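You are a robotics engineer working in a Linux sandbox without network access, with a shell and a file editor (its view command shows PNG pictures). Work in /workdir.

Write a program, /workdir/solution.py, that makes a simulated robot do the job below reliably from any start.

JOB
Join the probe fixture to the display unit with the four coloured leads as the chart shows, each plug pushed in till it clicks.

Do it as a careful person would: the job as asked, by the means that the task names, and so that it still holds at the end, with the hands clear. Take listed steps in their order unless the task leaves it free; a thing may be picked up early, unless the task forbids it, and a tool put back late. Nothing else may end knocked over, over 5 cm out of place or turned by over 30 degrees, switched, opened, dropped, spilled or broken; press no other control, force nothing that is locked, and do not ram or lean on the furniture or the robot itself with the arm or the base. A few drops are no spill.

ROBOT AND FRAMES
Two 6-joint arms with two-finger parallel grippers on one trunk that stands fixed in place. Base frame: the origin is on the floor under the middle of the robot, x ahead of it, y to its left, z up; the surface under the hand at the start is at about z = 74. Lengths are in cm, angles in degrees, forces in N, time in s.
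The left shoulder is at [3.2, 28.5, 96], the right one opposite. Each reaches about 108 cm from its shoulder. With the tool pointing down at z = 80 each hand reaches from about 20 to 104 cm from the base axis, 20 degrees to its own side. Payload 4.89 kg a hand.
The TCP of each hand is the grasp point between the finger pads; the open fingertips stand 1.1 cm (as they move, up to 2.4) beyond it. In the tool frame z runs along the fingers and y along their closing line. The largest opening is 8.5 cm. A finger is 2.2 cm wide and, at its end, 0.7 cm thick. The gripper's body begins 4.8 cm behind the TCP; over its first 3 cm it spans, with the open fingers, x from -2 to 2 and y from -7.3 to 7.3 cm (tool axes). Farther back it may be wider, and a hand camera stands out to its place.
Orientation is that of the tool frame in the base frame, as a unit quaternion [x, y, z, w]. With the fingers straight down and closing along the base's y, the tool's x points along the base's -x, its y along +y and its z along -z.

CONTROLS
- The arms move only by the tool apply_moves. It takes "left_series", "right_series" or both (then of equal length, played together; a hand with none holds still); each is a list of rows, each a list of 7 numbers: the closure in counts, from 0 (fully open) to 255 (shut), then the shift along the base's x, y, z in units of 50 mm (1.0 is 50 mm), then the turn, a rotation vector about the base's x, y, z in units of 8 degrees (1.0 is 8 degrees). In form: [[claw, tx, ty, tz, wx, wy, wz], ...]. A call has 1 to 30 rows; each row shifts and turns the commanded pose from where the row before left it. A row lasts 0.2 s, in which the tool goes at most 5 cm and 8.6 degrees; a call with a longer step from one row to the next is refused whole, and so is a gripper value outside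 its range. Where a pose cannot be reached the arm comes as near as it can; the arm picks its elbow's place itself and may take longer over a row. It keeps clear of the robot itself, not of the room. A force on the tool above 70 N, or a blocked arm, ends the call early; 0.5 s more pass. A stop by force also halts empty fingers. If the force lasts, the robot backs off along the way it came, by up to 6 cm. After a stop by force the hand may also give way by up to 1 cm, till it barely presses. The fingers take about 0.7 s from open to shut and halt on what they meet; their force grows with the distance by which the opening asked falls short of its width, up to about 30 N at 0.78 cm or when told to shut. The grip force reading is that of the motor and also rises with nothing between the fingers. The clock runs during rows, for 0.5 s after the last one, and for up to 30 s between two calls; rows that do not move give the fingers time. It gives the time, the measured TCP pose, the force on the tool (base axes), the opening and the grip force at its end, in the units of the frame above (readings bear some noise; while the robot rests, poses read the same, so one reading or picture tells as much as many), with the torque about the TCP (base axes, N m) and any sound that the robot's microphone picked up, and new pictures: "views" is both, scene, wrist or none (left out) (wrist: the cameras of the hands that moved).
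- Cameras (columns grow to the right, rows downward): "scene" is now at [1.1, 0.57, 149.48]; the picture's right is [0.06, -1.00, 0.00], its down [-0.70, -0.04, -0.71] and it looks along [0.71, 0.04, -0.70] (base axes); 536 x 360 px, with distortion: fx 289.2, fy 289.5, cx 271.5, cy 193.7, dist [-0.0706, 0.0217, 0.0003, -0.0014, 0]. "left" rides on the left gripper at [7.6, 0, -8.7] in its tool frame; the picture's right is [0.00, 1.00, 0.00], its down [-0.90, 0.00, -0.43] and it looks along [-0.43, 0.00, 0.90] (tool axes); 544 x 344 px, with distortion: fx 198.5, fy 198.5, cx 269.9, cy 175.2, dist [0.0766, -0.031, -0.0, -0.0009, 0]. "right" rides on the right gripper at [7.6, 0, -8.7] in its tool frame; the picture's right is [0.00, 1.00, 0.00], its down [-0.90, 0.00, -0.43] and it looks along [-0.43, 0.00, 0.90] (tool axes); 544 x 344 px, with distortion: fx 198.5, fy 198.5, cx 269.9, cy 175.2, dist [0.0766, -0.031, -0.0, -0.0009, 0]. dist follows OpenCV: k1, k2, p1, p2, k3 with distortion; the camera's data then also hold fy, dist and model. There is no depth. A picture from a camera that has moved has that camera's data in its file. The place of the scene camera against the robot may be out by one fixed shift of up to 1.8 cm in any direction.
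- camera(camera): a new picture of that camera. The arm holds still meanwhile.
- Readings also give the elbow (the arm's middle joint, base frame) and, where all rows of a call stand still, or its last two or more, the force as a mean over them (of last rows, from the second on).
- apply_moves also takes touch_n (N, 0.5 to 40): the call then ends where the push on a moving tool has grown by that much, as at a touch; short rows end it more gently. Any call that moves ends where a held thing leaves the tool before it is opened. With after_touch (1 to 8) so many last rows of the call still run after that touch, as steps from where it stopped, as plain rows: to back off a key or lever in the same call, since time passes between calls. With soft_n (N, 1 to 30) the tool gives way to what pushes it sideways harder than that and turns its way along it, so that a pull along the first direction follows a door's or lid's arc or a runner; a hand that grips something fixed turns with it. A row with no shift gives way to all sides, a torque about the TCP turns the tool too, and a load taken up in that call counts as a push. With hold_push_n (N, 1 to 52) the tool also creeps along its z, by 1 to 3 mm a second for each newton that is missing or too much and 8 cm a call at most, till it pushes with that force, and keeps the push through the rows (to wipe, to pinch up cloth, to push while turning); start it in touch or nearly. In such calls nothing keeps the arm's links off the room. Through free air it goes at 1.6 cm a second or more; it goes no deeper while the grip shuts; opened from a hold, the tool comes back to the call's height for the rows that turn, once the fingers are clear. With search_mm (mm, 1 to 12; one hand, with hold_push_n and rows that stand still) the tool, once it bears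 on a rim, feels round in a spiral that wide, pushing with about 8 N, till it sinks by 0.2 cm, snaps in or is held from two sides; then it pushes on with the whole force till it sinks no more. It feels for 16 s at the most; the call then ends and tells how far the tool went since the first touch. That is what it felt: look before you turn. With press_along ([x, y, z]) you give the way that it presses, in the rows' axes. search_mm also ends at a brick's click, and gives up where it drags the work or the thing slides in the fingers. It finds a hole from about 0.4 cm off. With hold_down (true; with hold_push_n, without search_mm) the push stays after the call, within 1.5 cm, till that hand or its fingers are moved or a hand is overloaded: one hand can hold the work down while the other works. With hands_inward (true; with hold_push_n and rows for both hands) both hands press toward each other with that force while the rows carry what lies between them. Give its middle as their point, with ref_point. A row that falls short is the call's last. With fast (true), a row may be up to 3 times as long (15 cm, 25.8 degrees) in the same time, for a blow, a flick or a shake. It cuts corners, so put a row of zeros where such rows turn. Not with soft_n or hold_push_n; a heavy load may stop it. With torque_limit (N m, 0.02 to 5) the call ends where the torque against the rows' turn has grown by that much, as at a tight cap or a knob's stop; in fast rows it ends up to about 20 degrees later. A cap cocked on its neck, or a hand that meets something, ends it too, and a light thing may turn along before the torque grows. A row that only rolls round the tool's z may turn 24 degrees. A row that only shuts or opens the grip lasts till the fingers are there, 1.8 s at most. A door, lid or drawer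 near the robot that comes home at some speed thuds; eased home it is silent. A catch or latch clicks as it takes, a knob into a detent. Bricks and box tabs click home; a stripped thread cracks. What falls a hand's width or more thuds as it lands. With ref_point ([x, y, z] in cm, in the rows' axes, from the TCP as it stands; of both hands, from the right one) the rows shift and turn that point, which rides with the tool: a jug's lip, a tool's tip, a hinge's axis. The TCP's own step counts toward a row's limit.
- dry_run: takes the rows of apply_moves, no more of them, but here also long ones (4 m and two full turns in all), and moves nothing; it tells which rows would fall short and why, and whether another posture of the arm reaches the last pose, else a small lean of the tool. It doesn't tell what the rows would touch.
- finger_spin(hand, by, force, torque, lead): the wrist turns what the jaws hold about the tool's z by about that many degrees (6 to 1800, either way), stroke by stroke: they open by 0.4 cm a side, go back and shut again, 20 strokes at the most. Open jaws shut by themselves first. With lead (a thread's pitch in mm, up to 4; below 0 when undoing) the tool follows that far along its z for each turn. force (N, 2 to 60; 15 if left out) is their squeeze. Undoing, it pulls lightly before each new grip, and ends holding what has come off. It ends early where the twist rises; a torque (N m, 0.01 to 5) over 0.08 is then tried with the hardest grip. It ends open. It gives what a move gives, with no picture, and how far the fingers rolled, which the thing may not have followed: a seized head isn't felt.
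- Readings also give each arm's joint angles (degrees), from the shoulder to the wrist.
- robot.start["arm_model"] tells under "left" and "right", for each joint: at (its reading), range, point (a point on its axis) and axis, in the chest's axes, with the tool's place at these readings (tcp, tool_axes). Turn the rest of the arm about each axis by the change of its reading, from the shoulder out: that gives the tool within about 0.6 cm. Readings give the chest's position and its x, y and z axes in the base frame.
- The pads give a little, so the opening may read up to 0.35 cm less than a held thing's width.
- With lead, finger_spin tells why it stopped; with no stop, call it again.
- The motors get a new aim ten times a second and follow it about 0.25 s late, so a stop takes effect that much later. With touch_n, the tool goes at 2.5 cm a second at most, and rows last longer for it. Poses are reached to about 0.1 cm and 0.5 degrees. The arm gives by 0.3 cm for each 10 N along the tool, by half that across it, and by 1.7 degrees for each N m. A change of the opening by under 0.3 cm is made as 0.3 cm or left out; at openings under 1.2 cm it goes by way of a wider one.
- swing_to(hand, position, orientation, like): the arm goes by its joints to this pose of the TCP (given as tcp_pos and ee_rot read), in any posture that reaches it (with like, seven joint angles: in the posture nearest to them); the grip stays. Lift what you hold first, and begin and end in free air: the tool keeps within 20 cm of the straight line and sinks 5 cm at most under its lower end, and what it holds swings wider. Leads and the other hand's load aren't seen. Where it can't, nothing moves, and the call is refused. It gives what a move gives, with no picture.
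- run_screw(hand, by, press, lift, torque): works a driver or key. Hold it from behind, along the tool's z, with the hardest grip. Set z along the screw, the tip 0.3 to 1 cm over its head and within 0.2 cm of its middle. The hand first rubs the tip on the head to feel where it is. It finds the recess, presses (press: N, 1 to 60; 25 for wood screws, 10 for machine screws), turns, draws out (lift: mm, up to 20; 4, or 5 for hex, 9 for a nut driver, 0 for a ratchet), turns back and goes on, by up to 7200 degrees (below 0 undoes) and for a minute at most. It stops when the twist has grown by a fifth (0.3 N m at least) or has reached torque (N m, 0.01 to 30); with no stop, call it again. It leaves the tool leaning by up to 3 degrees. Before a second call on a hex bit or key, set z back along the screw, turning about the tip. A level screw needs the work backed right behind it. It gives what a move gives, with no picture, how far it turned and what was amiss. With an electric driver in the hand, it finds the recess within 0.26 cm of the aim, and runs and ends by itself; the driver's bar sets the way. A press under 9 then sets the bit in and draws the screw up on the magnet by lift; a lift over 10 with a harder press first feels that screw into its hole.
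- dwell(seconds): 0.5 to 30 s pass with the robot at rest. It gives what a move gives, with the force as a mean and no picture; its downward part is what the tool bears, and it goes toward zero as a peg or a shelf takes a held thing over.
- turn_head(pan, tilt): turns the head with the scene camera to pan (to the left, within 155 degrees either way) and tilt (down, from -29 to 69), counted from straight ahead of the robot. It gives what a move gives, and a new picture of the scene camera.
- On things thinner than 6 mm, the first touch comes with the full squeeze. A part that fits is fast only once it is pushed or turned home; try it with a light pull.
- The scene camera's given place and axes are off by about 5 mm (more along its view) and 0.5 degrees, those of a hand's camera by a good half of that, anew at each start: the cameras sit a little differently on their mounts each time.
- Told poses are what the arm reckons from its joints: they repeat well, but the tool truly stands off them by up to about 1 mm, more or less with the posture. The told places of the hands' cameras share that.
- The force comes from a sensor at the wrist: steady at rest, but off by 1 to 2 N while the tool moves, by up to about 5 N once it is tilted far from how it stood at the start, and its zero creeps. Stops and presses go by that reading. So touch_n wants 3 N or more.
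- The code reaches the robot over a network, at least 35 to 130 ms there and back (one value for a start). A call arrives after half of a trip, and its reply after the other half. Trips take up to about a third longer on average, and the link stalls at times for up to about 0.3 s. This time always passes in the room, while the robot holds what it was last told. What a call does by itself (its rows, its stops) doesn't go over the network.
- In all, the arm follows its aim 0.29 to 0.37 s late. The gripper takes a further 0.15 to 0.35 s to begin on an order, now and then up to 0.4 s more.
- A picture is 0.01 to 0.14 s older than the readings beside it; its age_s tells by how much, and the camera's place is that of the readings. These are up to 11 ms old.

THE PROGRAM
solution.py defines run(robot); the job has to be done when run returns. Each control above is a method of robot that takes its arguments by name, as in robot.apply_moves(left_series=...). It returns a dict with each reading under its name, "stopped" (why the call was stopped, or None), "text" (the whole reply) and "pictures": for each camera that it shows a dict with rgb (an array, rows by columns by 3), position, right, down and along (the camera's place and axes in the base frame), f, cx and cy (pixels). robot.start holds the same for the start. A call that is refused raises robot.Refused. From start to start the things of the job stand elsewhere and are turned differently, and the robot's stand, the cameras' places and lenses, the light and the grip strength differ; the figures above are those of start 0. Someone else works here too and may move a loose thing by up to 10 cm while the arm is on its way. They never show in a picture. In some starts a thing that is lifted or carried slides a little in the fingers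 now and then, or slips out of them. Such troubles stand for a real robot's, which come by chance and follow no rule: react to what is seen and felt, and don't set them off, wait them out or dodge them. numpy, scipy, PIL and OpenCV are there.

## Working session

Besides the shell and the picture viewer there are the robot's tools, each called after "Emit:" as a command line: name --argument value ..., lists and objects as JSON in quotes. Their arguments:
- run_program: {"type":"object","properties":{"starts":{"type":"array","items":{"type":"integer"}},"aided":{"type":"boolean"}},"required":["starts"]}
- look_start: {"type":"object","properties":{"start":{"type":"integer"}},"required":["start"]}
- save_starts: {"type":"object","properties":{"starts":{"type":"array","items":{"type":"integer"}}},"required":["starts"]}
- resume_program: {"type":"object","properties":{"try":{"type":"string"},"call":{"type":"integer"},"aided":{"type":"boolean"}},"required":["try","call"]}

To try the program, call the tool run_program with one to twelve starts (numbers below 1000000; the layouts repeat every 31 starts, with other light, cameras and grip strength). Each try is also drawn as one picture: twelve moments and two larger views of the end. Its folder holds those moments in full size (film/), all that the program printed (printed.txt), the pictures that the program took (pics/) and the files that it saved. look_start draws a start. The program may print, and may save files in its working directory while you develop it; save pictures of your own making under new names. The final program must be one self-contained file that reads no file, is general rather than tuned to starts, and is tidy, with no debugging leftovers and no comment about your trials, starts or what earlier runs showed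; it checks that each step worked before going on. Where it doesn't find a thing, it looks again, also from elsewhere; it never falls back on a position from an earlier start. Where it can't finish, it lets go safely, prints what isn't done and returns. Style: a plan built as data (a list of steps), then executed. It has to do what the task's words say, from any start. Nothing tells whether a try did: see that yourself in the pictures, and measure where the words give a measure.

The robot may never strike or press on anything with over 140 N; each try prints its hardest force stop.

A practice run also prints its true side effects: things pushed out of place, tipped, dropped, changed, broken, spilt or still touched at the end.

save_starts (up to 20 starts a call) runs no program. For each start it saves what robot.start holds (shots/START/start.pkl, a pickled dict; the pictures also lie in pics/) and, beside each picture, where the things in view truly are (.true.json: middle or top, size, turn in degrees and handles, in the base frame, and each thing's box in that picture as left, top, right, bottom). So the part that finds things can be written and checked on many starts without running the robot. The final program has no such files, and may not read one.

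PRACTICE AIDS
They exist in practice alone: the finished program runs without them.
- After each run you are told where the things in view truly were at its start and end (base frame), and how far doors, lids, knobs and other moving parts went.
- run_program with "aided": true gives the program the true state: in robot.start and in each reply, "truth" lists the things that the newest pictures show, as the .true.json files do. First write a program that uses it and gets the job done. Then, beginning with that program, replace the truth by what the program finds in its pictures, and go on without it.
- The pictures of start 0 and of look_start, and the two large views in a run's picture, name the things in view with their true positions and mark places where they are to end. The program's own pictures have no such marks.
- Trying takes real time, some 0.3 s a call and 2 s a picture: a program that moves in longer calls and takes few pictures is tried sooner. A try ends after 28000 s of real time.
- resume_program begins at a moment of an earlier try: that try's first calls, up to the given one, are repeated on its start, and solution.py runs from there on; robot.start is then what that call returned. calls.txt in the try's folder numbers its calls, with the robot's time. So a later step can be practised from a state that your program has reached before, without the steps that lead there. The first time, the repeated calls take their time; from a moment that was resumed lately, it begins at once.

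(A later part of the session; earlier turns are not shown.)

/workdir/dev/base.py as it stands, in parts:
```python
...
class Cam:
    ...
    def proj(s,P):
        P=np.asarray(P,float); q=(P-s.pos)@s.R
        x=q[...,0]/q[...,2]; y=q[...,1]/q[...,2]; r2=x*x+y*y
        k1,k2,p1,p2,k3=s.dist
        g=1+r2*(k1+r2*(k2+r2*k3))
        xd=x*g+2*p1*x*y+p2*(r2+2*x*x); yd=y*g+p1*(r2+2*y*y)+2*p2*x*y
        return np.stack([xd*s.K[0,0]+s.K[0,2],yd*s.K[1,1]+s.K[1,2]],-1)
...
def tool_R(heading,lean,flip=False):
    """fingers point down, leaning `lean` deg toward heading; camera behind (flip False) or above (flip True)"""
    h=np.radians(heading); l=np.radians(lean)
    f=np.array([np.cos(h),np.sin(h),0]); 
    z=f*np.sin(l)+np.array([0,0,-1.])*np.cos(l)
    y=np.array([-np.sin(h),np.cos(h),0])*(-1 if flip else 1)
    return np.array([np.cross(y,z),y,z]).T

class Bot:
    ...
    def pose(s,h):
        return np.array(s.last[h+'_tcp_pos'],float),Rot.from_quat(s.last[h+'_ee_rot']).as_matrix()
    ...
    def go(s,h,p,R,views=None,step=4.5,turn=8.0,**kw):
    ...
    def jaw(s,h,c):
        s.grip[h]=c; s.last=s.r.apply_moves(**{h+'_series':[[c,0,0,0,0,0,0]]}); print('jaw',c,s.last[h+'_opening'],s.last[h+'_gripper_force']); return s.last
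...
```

Emit:
run_program --starts '[0]'

```text
start 0: the program ran to its end; ended at 29 s after 18 calls; force stops 0; side effects: none; picture: runs/003_start0/film.png
truly, at the start (base frame, cm): red lead middle [72.3, -10.7, 74.4]; red plug middle [78.6, 18.1, 74.7], turned -15.0 degrees; red plug middle [66.0, -39.6, 74.7], turned 168.0 degrees; yellow lead middle [64.3, 12.4, 74.5]; yellow plug middle [64.5, 41.6, 74.7], turned 176.0 degrees; yellow plug middle [65.6, -17.0, 74.7], turned -2.0 degrees; blue lead middle [75.7, 0.2, 74.3]; blue plug middle [80.5, 29.2, 74.7], turned 168.0 degrees; blue plug middle [71.4, -29.0, 74.7], turned -9.0 degrees; green lead middle [65.1, 5.2, 74.3]; green plug middle [70.6, 33.9, 74.7], turned 170.0 degrees; green plug middle [59.2, -23.5, 74.7], turned 171.0 degrees
truly, at the end (base frame, cm): red lead middle [72.3, -10.7, 74.4]; red plug middle [78.6, 18.1, 74.7], turned -15.0 degrees; red plug middle [66.0, -39.6, 74.7], turned 168.0 degrees; yellow lead middle [64.3, 12.4, 74.5]; yellow plug middle [64.5, 41.6, 74.7], turned 176.0 degrees; yellow plug middle [65.6, -17.0, 74.7], turned -2.0 degrees; blue lead middle [75.7, 0.2, 74.3]; blue plug middle [80.5, 29.2, 74.7], turned 168.0 degrees; blue plug middle [71.4, -29.0, 74.7], turned -9.0 degrees; green lead middle [65.1, 5.2, 74.3]; green plug middle [70.6, 33.9, 74.7], turned 170.0 degrees; green plug middle [59.2, -23.5, 74.7], turned 171.0 degrees; display unit middle [83.5, -12.5, 83.2], turned -90.0 degrees; wiring chart middle [91.6, -46.6, 87.3], turned -97.0 degrees; probe fixture middle [92.8, 12.4, 81.3], turned -82.0 degrees
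2.3] [0.1, 0.1, 0.5]
go left [65 41 79] err [ 0.   -0.03 -0.01] 0.5 [-12.0, 30.5, 0.0, 108.1, 138.5, 90.4, -12.0] [0.0, 0.2, 0.6]
go left [65 41 90] err [0.   0.   0.01] 0.2 [-12.2, 20.3, 0.0, 103.2, 123.6, 89.9, -12.2] [-0.1, 0.2, -0.4]
go right [ 66 -13  90] err [0.01 0.02 0.01] 0.1 [17.4, 25.6, 0.0, 110.3, 164.6, 98.7, 15.1] [0.8, -0.9, -0.1]
go right [ 71 -13  81] err [ 0.   -0.06  0.05] 0.1 [15.8, 39.4, 0.0, 104.6, 173.1, 97.7, 13.9] [0.7, -0.4, 0.5]
go right [ 72 -13  79] err [0.01 0.04 0.02] 0.1 [16.6, 45.4, 0.0, 106.3, 190.5, 100.6, 12.8] [0.6, -0.7, 0.3]
go right [ 62 -13  95] err [-0.05 -0.04 -0.03] 0.2 [17.4, 17.0, 0.0, 107.7, 143.9, 95.8, 16.3] [0.6, -0.4, -0.1]
go right [ 62 -30  95] err [ 0.02 -0.05  0.  ] 0.4 [7.1, 17.5, 0.0, 130.2, 194.1, 110.3, 18.5] [0.6, 0.0, -0.9]
go right [ 62 -20  95] err [0.02 0.16 0.02] 0.4 [19.7, 26.3, 0.0, 88.1, 103.2, 118.3, 112.3] [0.8, 0.4, -1.0]
go right [ 62 -20  95] err [ 0.13 -0.22  0.03] 4.3 [9.2, 34.8, 0.0, 69.8, 74.9, 92.0, 175.4] [0.2, 0.0, -0.3]
go right [ 62 -20  95] err [ 0.15 -0.32  0.  ] 68.4 [8.9, 30.0, 0.0, 77.2, 85.1, 91.7, 175.6] [0.1, 0.1, -0.1]
go right [ 72 -13  80] err [-9.34 -7.1  14.13] 65.2 [8.9, 29.1, 0.0, 80.1, 90.5, 91.1, 175.3] [0.3, 0.0, 0.7]
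go right [ 62 -13  90] err [ 0.67 -6.91  4.01] 85.4 [9.0, 26.8, 0.0, 84.1, 96.5, 91.0, 175.4] [-0.1, -0.5, 0.2]
go right [ 68 -13  82] err [-5.07 -6.7  11.42] 86.1 [9.1, 25.3, 0.0, 87.9, 103.0, 90.9, 175.5] [0.2, -0.1, 0.7]
go right [ 62 -13  95] err [ 0.9  -6.58 -1.49] 77.7 [9.1, 23.5, 0.0, 91.0, 107.9, 90.7, 175.5] [0.4, -0.1, 0.2]
t: 28.5
left_tcp_pos: [64.99, 41.0, 90.0]
left_ee_rot: [0.0, 1.0, -0.001, 0.0]
left_wrist_force: [0.3, -0.1, 0.6]
left_torque: [0.04, 0.06, 0.01]
left_opening: 8.53
left_gripper_force: 0.1
left_joint angles: [-12.2, 20.4, 0.0, 103.2, 123.5, 89.9, -12.2]
left_elbow: [20.6, 44.4, 135.79]
right_tcp_pos: [62.9, -19.58, 93.51]
right_ee_rot: [0.991, 0.119, -0.058, 0.009]
right_wrist_force: [0.4, -0.1, 0.2]
right_torque: [0.02, 0.04, 0.01]
right_opening: 8.53
right_gripper_force: 0.0
right_joint angles: [9.1, 23.5, 0.0, 91.0, 107.9, 90.7, 175.5]
right_elbow: [22.59, -38.59, 135.0]
right hand out of reach, approached as far as the arm can: row 1 (row 1: joint 6 at its end (1 is at the shoulder); short by 0.5 cm and 4.0 degrees)
right joints allow a turn about the tool's z of: [0.0, -350.0]
chest position: [-0.01, -0.0, 96.0]
chest axes: [[1.0, 0.0, 0.0001], [0.0, 1.0, 0.0], [-0.0001, 0.0, 1.0]]
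head pan, tilt: [3.4, 44.4]
```

```bash
cd /workdir; ls runs/003_start0 runs/003_start0/pics runs/003_start0/film; head -8 runs/003_start0/printed.txt; cat runs/003_start0/calls.txt | cut -c1-150
cat > dev/mont.py <<'EOF'
import sys
from PIL import Image, ImageDraw
out=sys.argv[1]; cols=int(sys.argv[2]); sc=float(sys.argv[3]); fs=sys.argv[4:]
ims=[]
for f in fs:
    im=Image.open(f).convert('RGB')
    if 'left' in f.split('/')[-1] or 'right' in f.split('/')[-1]: im=im.rotate(180)
    im=im.resize((int(im.width*sc),int(im.height*sc)),Image.BICUBIC); ImageDraw.Draw(im).text((3,3),'/'.join(f.split('/')[-3:]),fill=(255,0,255)); ims.append(im)
w=max(i.width for i in ims); h=max(i.height for i in ims)
W=Image.new('RGB',(w*cols,h*((len(ims)+cols-1)//cols)))
for k,i in enumerate(ims): W.paste(i,((k%cols)*w,(k//cols)*h))
W.save(out)
EOF
```

```text
runs/003_start0:
calls.txt
film
film.png
pics
printed.txt
solution.py

runs/003_start0/film:
00_0s.png
01_4s.png
02_4s.png
03_10s.png
04_13s.png
05_18s.png
06_18s.png
07_24s.png
08_26s.png
09_28s.png
10_28s.png
11_29s.png

runs/003_start0/pics:
000_left.json
000_left.png
000_right.json
000_right.png
000_scene.json
000_scene.png
001_left.json
001_left.png
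002_left.json
002_left.png
002_scene.json
002_scene.png
003_left.json
003_left.png
004_left.json
004_left.png
005_left.json
005_left.png
008_right.json
008_right.png
009_right.json
009_right.png
009_scene.json
009_scene.png
010_right.json
010_right.png
012_right.json
012_right.png
012_scene.json
012_scene.png
017_right.json
017_right.png
017_scene.json
017_scene.png
019_right.json
019_right.png
019_scene.json
019_scene.png
go left [72 12 90] err [-0.1   0.01  0.04] 0.5 [16.5, 31.4, 0.0, 100.2, 160.2, 98.1, 14.6] [-0.7, 0.9, 0.6]
go left [76 12 81] err [0.07 0.05 0.  ] 0.6 [15.5, 43.8, 0.0, 95.5, 168.9, 97.7, 13.1] [-0.3, 0.5, 0.6]
go left [77 12 79] err [-0.01  0.02 -0.01] 0.3 [16.2, 49.0, 0.0, 97.3, 184.9, 100.4, 12.6] [-0.4, 1.2, 0.8]
go left [65 41 90] err [-0.02 -0.04  0.  ] 0.6 [-12.3, 20.1, 0.0, 103.7, 124.3, 89.6, -12.3] [0.1, 0.1, 0.5]
go left [65 41 79] err [ 0.   -0.03 -0.01] 0.5 [-12.0, 30.5, 0.0, 108.1, 138.5, 90.4, -12.0] [0.0, 0.2, 0.6]
go left [65 41 90] err [0.   0.   0.01] 0.2 [-12.2, 20.3, 0.0, 103.2, 123.6, 89.9, -12.2] [-0.1, 0.2, -0.4]
go right [ 66 -13  90] err [0.01 0.02 0.01] 0.1 [17.4, 25.6, 0.0, 110.3, 164.6, 98.7, 15.1] [0.8, -0.9, -0.1]
go right [ 71 -13  81] err [ 0.   -0.06  0.05] 0.1 [15.8, 39.4, 0.0, 104.6, 173.1, 97.7, 13.9] [0.7, -0.4, 0.5]
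1 2.3 s apply_moves
2 3.6 s apply_moves
3 4.8 s apply_moves
4 7.1 s apply_moves
5 8.4 s apply_moves
6 9.7 s apply_moves
7 12.0 s apply_moves
8 13.3 s apply_moves
9 14.4 s apply_moves
10 16.3 s apply_moves
11 18.1 s apply_moves
12 20.8 s apply_moves
13 23.7 s apply_moves
14 24.9 s apply_moves
15 25.8 s apply_moves
16 26.7 s apply_moves
17 27.6 s apply_moves
18 28.5 s apply_moves
```

View /workdir/runs/003_start0/film.png

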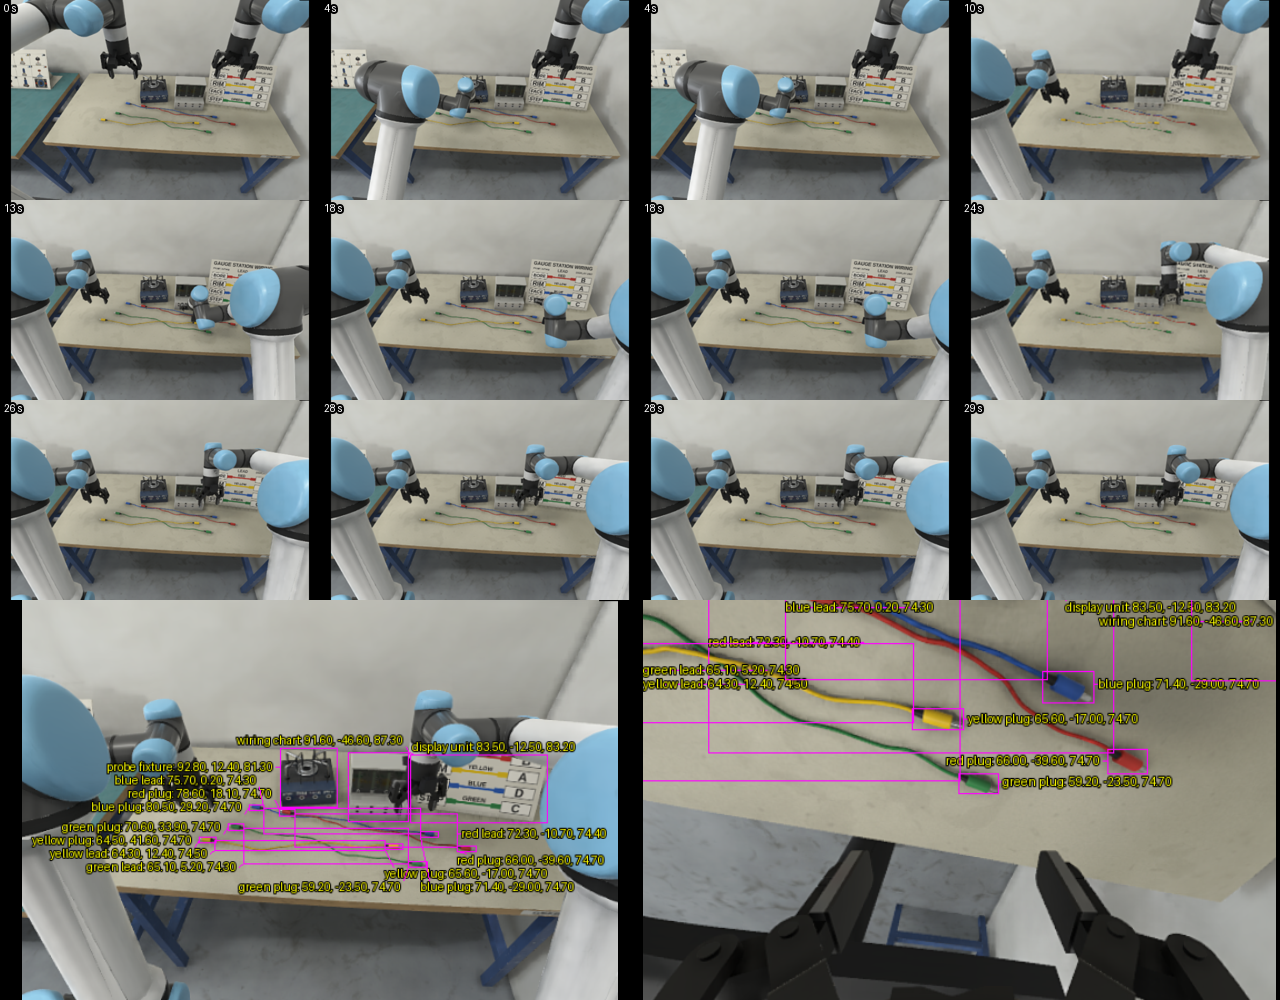

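```bash
cd /workdir; P=runs/003_start0/pics; python3 dev/mont.py v/a.png 2 1.7 $P/001_left.png $P/002_left.png $P/003_left.png $P/005_left.png $P/009_right.png $P/010_right.png
```

```text
(no output)
```

View /workdir/v/a.png

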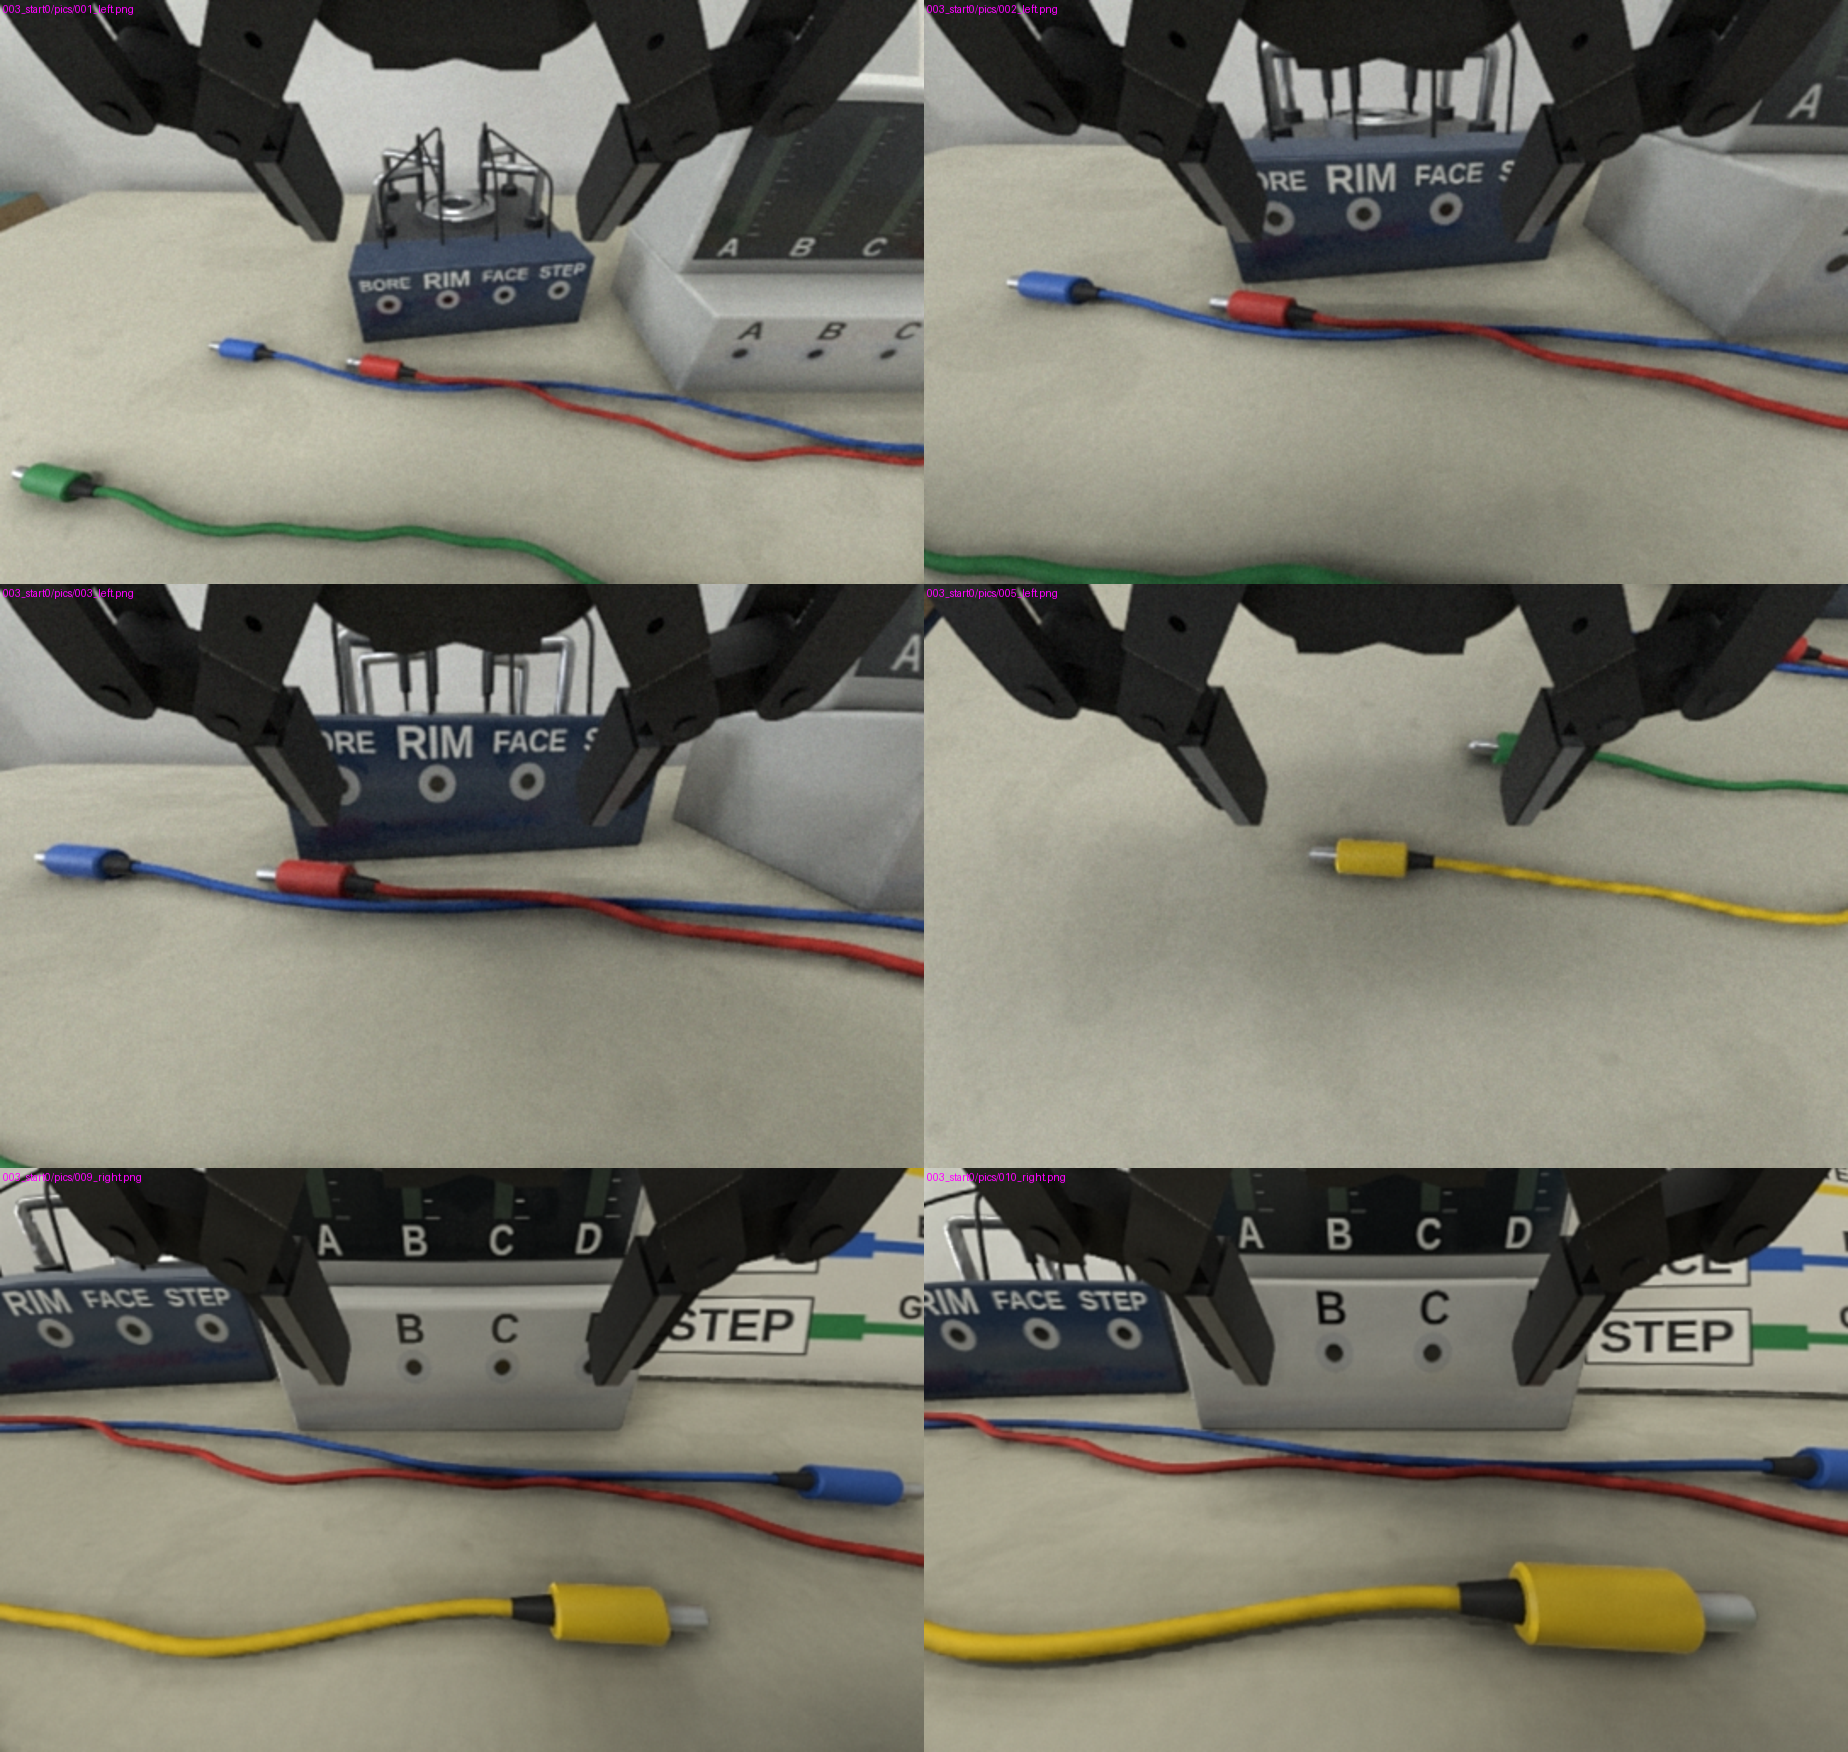

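```bash
cd /workdir; cat > dev/ex2.py <<'EOF'

def show(r):
    for t in r.get('truth',[]) if isinstance(r.get('truth'),list) else [r.get('truth')]:
        if 'plug' not in str(t.get('name')) and 'lead' not in str(t.get('name')): print(t)
def run(robot):
    b=Bot(robot)
    print(type(robot.start['truth'])); show(robot.start)
    show(b.go('left',[72,12,90],tool_R(0,30),views='both'))
    b.go('left',[60,25,90],tool_R(0,0))
    for c in [60,120,160,180,200,210,220,255,0]:
        b.jaw('left',c)
    for c,lean in [(0,0),(160,0),(200,0),(255,0),(200,30),(170,30)]:
        b.jaw('left',c)
        b.go('left',[60,25,78],tool_R(0,lean),views='wrist')
        b.go('left',[60,25,74],tool_R(0,lean),step=0.2,touch_n=3)
        print(b.last['left_tcp_pos'],b.last['left_wrist_force'])
        b.go('left',[60,25,79],tool_R(0,lean))
    b.go('left',[60,35,95],tool_R(0,0))
    show(b.go('right',[66,-13,90],tool_R(0,30),views='both'))
    show(b.go('right',[62,-35,90],tool_R(-15,50),views='both'))
    b.go('right',[50,-35,100],tool_R(-15,0))
    show(robot.camera(camera='scene'))
    print(b.last['text'][:3000])
EOF
cat dev/base.py dev/ex2.py > solution.py
```

```text
(no output)
```

Emit:
run_program --starts '[0]' --aided true

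```text
start 0: the program ran to its end; ended at 62 s after 40 calls; force stops 0; side effects: none; picture: runs/004_start0/film.png
truly, at the start (base frame, cm): red lead middle [72.3, -10.7, 74.4]; red plug middle [78.6, 18.1, 74.7], turned -15.0 degrees; red plug middle [66.0, -39.6, 74.7], turned 168.0 degrees; yellow lead middle [64.3, 12.4, 74.5]; yellow plug middle [64.5, 41.6, 74.7], turned 176.0 degrees; yellow plug middle [65.6, -17.0, 74.7], turned -2.0 degrees; blue lead middle [75.7, 0.2, 74.3]; blue plug middle [80.5, 29.2, 74.7], turned 168.0 degrees; blue plug middle [71.4, -29.0, 74.7], turned -9.0 degrees; green lead middle [65.1, 5.2, 74.3]; green plug middle [70.6, 33.9, 74.7], turned 170.0 degrees; green plug middle [59.2, -23.5, 74.7], turned 171.0 degrees
truly, at the end (base frame, cm): red lead middle [72.3, -10.7, 74.4]; red plug middle [78.6, 18.1, 74.7], turned -15.0 degrees; red plug middle [66.0, -39.6, 74.7], turned 168.0 degrees; yellow lead middle [64.3, 12.4, 74.5]; yellow plug middle [64.5, 41.6, 74.7], turned 175.0 degrees; yellow plug middle [65.6, -17.0, 74.7], turned -2.0 degrees; blue lead middle [75.7, 0.2, 74.3]; blue plug middle [80.5, 29.2, 74.7], turned 168.0 degrees; blue plug middle [71.4, -29.0, 74.7], turned -9.0 degrees; green lead middle [65.1, 5.2, 74.3]; green plug middle [70.6, 33.9, 74.7], turned 170.0 degrees; green plug middle [59.2, -23.5, 74.7], turned 171.0 degrees; probe fixture middle [92.8, 12.4, 81.3], turned -82.0 degrees; display unit middle [83.5, -12.5, 83.2], turned -90.0 degrees
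he commanded pose now lies on the row's line, as far along as the tool got
go left [60 25 74] err [0.01 0.   2.63] 0.1 [4.8, 35.6, 0.0, 130.0, 195.4, 92.4, 4.1] [-0.2, 1.2, 0.9]
[60.01, 25.0, 76.63] [-0.2, 1.2, 0.9]
go left [60 25 79] err [-0.03  0.01 -0.03] 0.2 [4.9, 31.6, 0.0, 130.2, 191.7, 92.4, 4.1] [-0.1, 0.8, -0.1]
go left [60 35 95] err [ 0.01 -0.04  0.08] 0.3 [-6.9, 11.0, 0.0, 107.1, 118.2, 89.8, -6.9] [0.1, 0.3, -0.1]
go right [ 66 -13  90] err [0.   0.   0.03] 0.0 [17.3, 25.6, 0.0, 110.4, 164.8, 98.6, 15.2] [0.5, -0.3, 0.1]
{'name': 'display unit', 'centre': [83.5, -12.5, 83.2], 'size': [19.0, 13.0, 18.5], 'yaw': -90.0, 'tilt': 0, 'foot_top_z': [74.0, 92.5]}
{'name': 'probe fixture', 'centre': [92.8, 12.4, 81.3], 'size': [19.0, 20.0, 14.7], 'yaw': -82.0, 'tilt': 0, 'foot_top_z': [74.0, 88.7]}
{'name': 'wiring chart', 'centre': [91.6, -46.6, 87.3], 'size': [42.0, 19.3, 26.5], 'yaw': -97.0, 'tilt': 0, 'foot_top_z': [74.0, 100.5]}
go right [ 62 -35  90] err [0.01 0.01 0.  ] 0.3 [-2.5, 24.2, 0.0, 135.5, 209.0, 99.5, 8.4] [1.0, -0.5, -0.3]
{'name': 'wiring chart', 'centre': [91.6, -46.6, 87.3], 'size': [42.0, 19.3, 26.5], 'yaw': -97.0, 'tilt': 0, 'foot_top_z': [74.0, 100.5]}
{'name': 'display unit', 'centre': [83.5, -12.5, 83.2], 'size': [19.0, 13.0, 18.5], 'yaw': -90.0, 'tilt': 0, 'foot_top_z': [74.0, 92.5]}
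{'name': 'probe fixture', 'centre': [92.8, 12.4, 81.3], 'size': [19.0, 20.0, 14.7], 'yaw': -82.0, 'tilt': 0, 'foot_top_z': [74.0, 88.7]}
go right [ 50 -35 100] err [-0.05 -0.02 -0.01] 0.5 [-8.3, -5.8, 0.0, 116.9, 111.5, 90.3, 6.5] [0.6, 0.0, 0.0]
{'name': 'probe fixture', 'centre': [92.8, 12.4, 81.3], 'size': [19.0, 20.0, 14.7], 'yaw': -82.0, 'tilt': 0, 'foot_top_z': [74.0, 88.7]}
t: 61.4
left_tcp_pos: [60.03, 34.96, 95.05]
left_ee_rot: [0.0, 1.0, -0.001, 0.001]
left_wrist_force: [0.0, 0.2, 0.1]
left_torque: [-0.01, 0.0, 0.0]
left_opening: 2.79
left_gripper_force: 0.0
left_joint angles: [-6.8, 11.1, 0.0, 107.0, 118.2, 89.9, -6.8]
left_elbow: [14.21, 42.29, 137.71]
right_tcp_pos: [49.95, -35.02, 99.99]
right_ee_rot: [0.129, 0.992, -0.002, 0.003]
right_wrist_force: [0.6, 0.0, 0.0]
right_torque: [0.04, 0.08, 0.01]
right_opening: 8.53
right_gripper_force: 0.0
right_joint angles: [-8.3, -5.8, 0.0, 116.9, 111.5, 90.3, 6.5]
right_elbow: [1.9, -40.71, 138.3]
right joints allow a turn about the tool's z of: [160.0, -180.0]
chest position: [-0.0, -0.0, 96.0]
chest axes: [[1.0, 0.0, -0.0001], [0.0, 1.0, 0.0], [0.0001, 0.0, 1.0]]
head pan, tilt: [3.4, 44.4]
```

```bash
cd /workdir; grep -E "^jaw|^\[|stopped" runs/004_start0/printed.txt | cut -c1-260; ls runs/004_start0/pics | grep png | tr '\n' ' '; P=runs/004_start0/pics; python3 dev/mont.py v/a.png 2 1.3 $(ls $P/*left.png | tail -n 3) $(ls $P/*right.png | tail -n 1)
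```

```text
jaw 60 6.53 0.0
jaw 120 4.52 0.1
jaw 160 3.13 0.1
jaw 180 2.52 0.1
jaw 200 1.84 0.1
jaw 210 1.53 0.1
jaw 220 1.12 0.0
jaw 255 0.0 21.9
jaw 0 8.53 0.1
jaw 0 8.53 0.0
stopped stopped in row 17 (left hand): the force on the tool changed by as much as was asked; the commanded pose now lies on the row's line, as far along as the tool got
[59.98, 25.02, 75.09] [0.0, 0.4, 1.3]
jaw 160 3.16 0.1
stopped stopped in row 11 (left hand): the force on the tool changed by as much as was asked; the commanded pose now lies on the row's line, as far along as the tool got
[60.01, 24.96, 76.35] [0.1, 0.6, 1.1]
jaw 200 1.84 0.1
stopped stopped in row 11 (left hand): the force on the tool changed by as much as was asked; the commanded pose now lies on the row's line, as far along as the tool got
[60.05, 25.02, 76.43] [0.1, 0.2, 1.0]
jaw 255 0.0 24.1
stopped stopped in row 10 (left hand): the force on the tool changed by as much as was asked; the commanded pose now lies on the row's line, as far along as the tool got
[59.95, 24.99, 76.39] [0.0, 0.4, 1.2]
jaw 200 1.8 0.0
stopped stopped in row 9 (left hand): the force on the tool changed by as much as was asked; the commanded pose now lies on the row's line, as far along as the tool got
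[60.01, 24.99, 76.66] [0.3, 1.3, 1.5]
jaw 170 2.79 0.1
stopped stopped in row 9 (left hand): the force on the tool changed by as much as was asked; the commanded pose now lies on the row's line, as far along as the tool got
[60.01, 25.0, 76.63] [-0.2, 1.2, 0.9]
000_left.png 000_right.png 000_scene.png 001_left.png 001_scene.png 015_left.png 021_left.png 026_left.png 031_left.png 036_left.png 041_left.png 046_right.png 046_scene.png 047_right.png 047_scene.png 049_scene.png 
```

View /workdir/v/a.png

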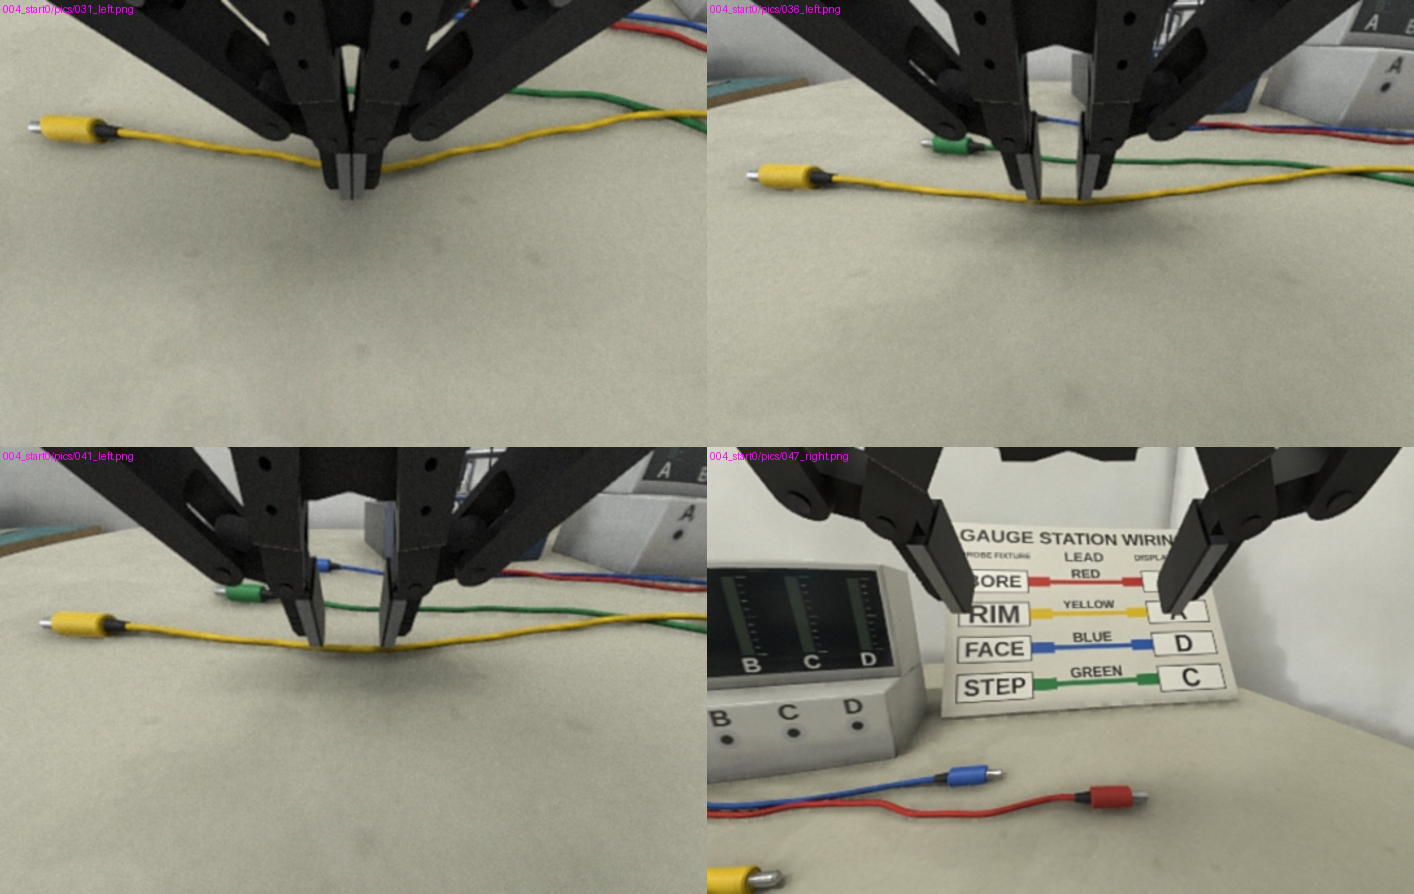

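```bash
cd /workdir; cat > dev/tools.py <<'EOF'
import sys,json,glob,pickle
sys.path.insert(0,'/workdir/dev')
import numpy as np, cv2
from PIL import Image
def loadpic(f):
    f=f.replace('.png','').replace('.json','')
    p=json.load(open(f+'.json')); p['rgb']=np.array(Image.open(f+'.png').convert('RGB')); return p
def save(a,f='/workdir/v/a.png'): Image.fromarray(np.clip(a,0,255).astype(np.uint8)).save(f)
def grid(ims,cols):
    h=max(i.shape[0] for i in ims); w=max(i.shape[1] for i in ims)
    W=np.zeros((h*((len(ims)+cols-1)//cols),w*cols,3),np.uint8)
    for k,i in enumerate(ims):
        if i.ndim==2: i=np.dstack([i]*3)
        W[(k//cols)*h:(k//cols)*h+i.shape[0],(k%cols)*w:(k%cols)*w+i.shape[1]]=np.clip(i,0,255)
    return W
EOF
python3 - <<'EOF'
import sys; sys.path.insert(0,'/workdir/dev')
from tools import *; from base import *
def rect(c,o,ex,ey,w,h,s=30):
    u,v=np.meshgrid((np.arange(int(w*s))+.5)/s-w/2,h/2-(np.arange(int(h*s))+.5)/s)
    P=o+u[...,None]*ex+v[...,None]*ey
    m=c.proj(P).astype(np.float32)
    im=cv2.remap(c.rgb,m[...,0],m[...,1],cv2.INTER_CUBIC)
    for k in range(int(w)+1): cv2.line(im,(k*s,0),(k*s,6),(255,0,255))
    for k in range(int(h)+1): cv2.line(im,(0,k*s),(8,k*s),(255,0,255))
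    return im
ims=[]
P='/workdir/runs/003_start0/pics/'
a=np.radians(8)
for f in ['001_left','002_left','003_left']:
    ims.append(rect(Cam(loadpic(P+f)),np.array([82.9,11,79]),np.array([np.sin(a),-np.cos(a),0]),np.array([0,0,1.]),22,12))
for f in ['008_right','009_right','010_right']:
    ims.append(rect(Cam(loadpic(P+f)),np.array([77,-12.5,79]),np.array([0,-1,0]),np.array([0,0,1.]),22,12))
save(grid([ims[i] for i in (0,3,1,4,2,5)],2))
EOF
```

```text
(no output)
```

View /workdir/v/a.png

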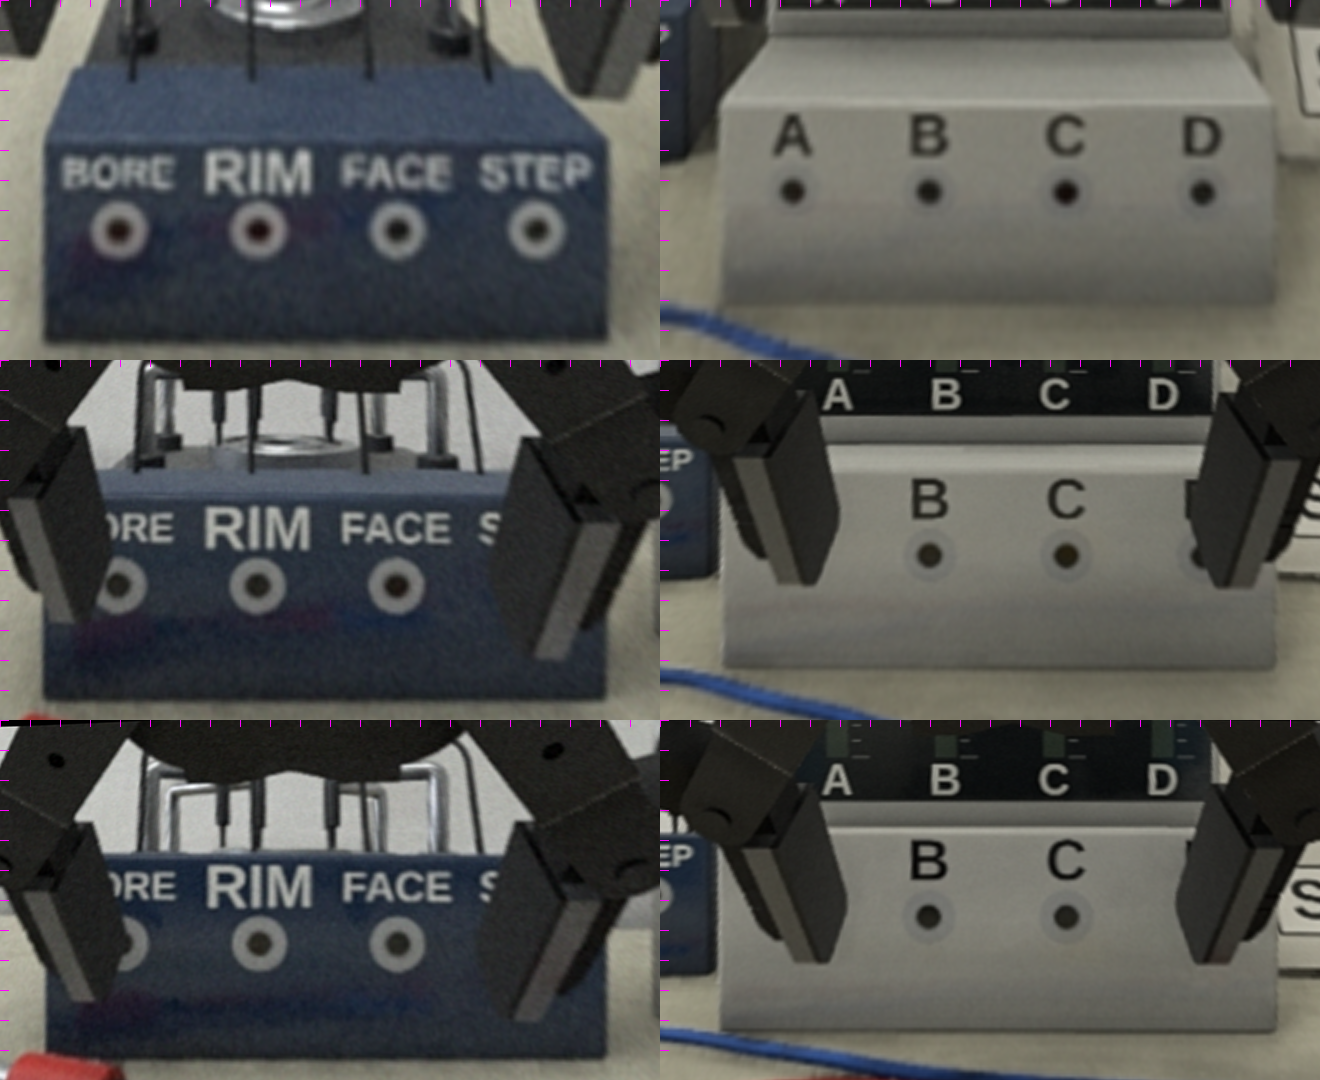

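```bash
cd /workdir; head -4 runs/004_start0/printed.txt | cut -c1-200; python3 - <<'EOF'
import sys; sys.path.insert(0,'/workdir/dev')
from tools import *; from base import *
def rect(c,o,ex,ey,w,h,s=30):
    u,v=np.meshgrid((np.arange(int(w*s))+.5)/s-w/2,h/2-(np.arange(int(h*s))+.5)/s)
    P=o+u[...,None]*ex+v[...,None]*ey
    m=c.proj(P).astype(np.float32)
    im=cv2.remap(c.rgb,m[...,0],m[...,1],cv2.INTER_CUBIC)
    for k in range(int(w)+1): cv2.line(im,(k*s,0),(k*s,6),(255,0,255))
    for k in range(int(h)+1): cv2.line(im,(0,k*s),(8,k*s),(255,0,255))
    return im
P='/workdir/runs/003_start0/pics/'
ims=[rect(Cam(loadpic(P+'005_left')),np.array([64.5,41.6,74.75]),np.array([0,-1,0]),np.array([1.,0,0]),10,4,100),
rect(Cam(loadpic(P+'010_right')),np.array([65.6,-17,74.75]),np.array([0,-1,0]),np.array([.7,0,.7]),10,4,100)]
save(grid(ims,1))
EOF
```

```text
<class 'list'>
go left [72 12 90] err [-0.05  0.04  0.01] 0.2 [16.5, 31.4, 0.0, 100.3, 160.5, 98.2, 14.5] [-0.5, 0.7, 0.8]
{'name': 'probe fixture', 'centre': [92.8, 12.4, 81.3], 'size': [19.0, 20.0, 14.7], 'yaw': -82.0, 'tilt': 0, 'foot_top_z': [74.0, 88.7]}
{'name': 'display unit', 'centre': [83.5, -12.5, 83.2], 'size': [19.0, 13.0, 18.5], 'yaw': -90.0, 'tilt': 0, 'foot_top_z': [74.0, 92.5]}
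```

View /workdir/v/a.png

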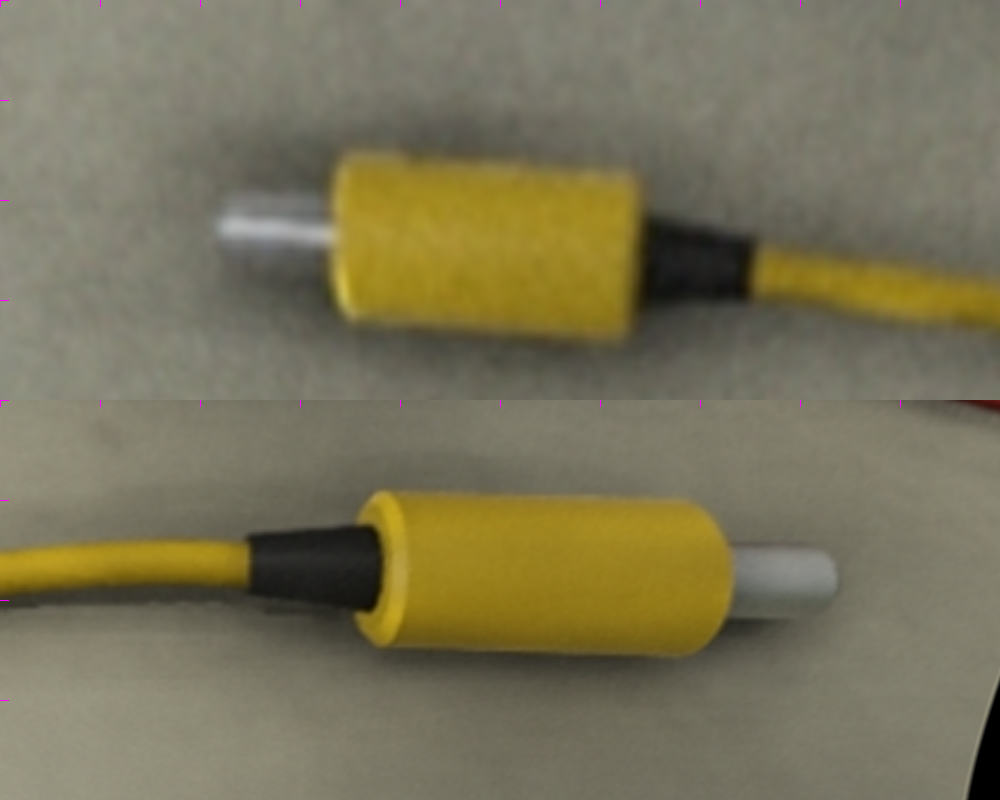

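```bash
cd /workdir; cat > dev/ex3.py <<'EOF'

LEAN=20
def hv(a): return np.array([np.cos(np.radians(a)),np.sin(np.radians(a)),0])
def extra(b):
    for l in b.last['text'].split('\n'):
        if not l.startswith(('left_','right_','chest','head','t:','right joints','left joints')): print('   |',l[:400])
def truth(r,word):
    for t in r.get('truth',[]):
        if any(w in t['name'] for w in word): print('   T',t['name'],t['centre'],t.get('yaw'),t.get('tilt'))
def one(b,h,c,head,sock,yaw,off=(0,0),mode='step'):
    R=tool_R(head,LEAN); hold=np.array([0,0,2.14])
    p=np.array([c[0],c[1],74.75])-0.2*hv(head)-R@hold
    b.jaw(h,165)
    b.go(h,p+[0,0,6],R,views='wrist')
    b.go(h,p,R,step=1.5,views='wrist')
    b.jaw(h,255)
    b.go(h,p+[0,0,8],R,step=2,views='wrist')
    R=tool_R(yaw,LEAN); f=hv(yaw)
    home=np.array(sock)-1.7*f-R@hold+off[0]*hv(yaw+90)+[0,0,off[1]]
    b.go(h,home-6*f+[0,0,4],R,step=3)
    b.go(h,home-4*f,R,step=1.5,views='wrist')
    b.go(h,home-1.6*f,R,step=1,views='wrist')
    print('home',home)
    for k in range(12):
        rows=[[255,*(f*0.2/5),0,0,0]]+[[255,0,0,0,0,0,0]]*3
        b.last=b.r.apply_moves(**{h+'_series':rows})
        p1,_=b.pose(h); F=np.array(b.last[h+'_wrist_force'])
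        print(k,'depth',round((p1-home)@f,2),'side',round((p1-home)@hv(yaw+90),2),round(p1[2]-home[2],2),'F',round(F@f,1),round(F@hv(yaw+90),1),F[2],b.last[h+'_torque'],b.last[h+'_opening']); extra(b)
        if F@f<-32: break
    r=b.r.camera(camera=h); truth(r,['yellow plug','unit','fixture'])
    b.jaw(h,170)
    p1,_=b.pose(h)
    r=b.go(h,p1+[0,0,6]-2*f,R,step=2,views='wrist'); truth(r,['yellow plug','unit','fixture'])
    b.go(h,p1+[0,0,15]-15*f,R,views='both')
def run(robot):
    b=Bot(robot)
    one(b,'left',(64.5,41.6),86,np.array([92.8,12.4,77.8])-10*hv(8)+2.3*hv(98),8)
    b.go('left',[55,35,95],tool_R(0,0))
    one(b,'right',(65.6,-17),-92,np.array([77,-12.5+6.9,77.8]),0)
    print(list(b.last.keys()))
EOF
cat dev/base.py dev/ex3.py > solution.py
```

```text
(no output)
```

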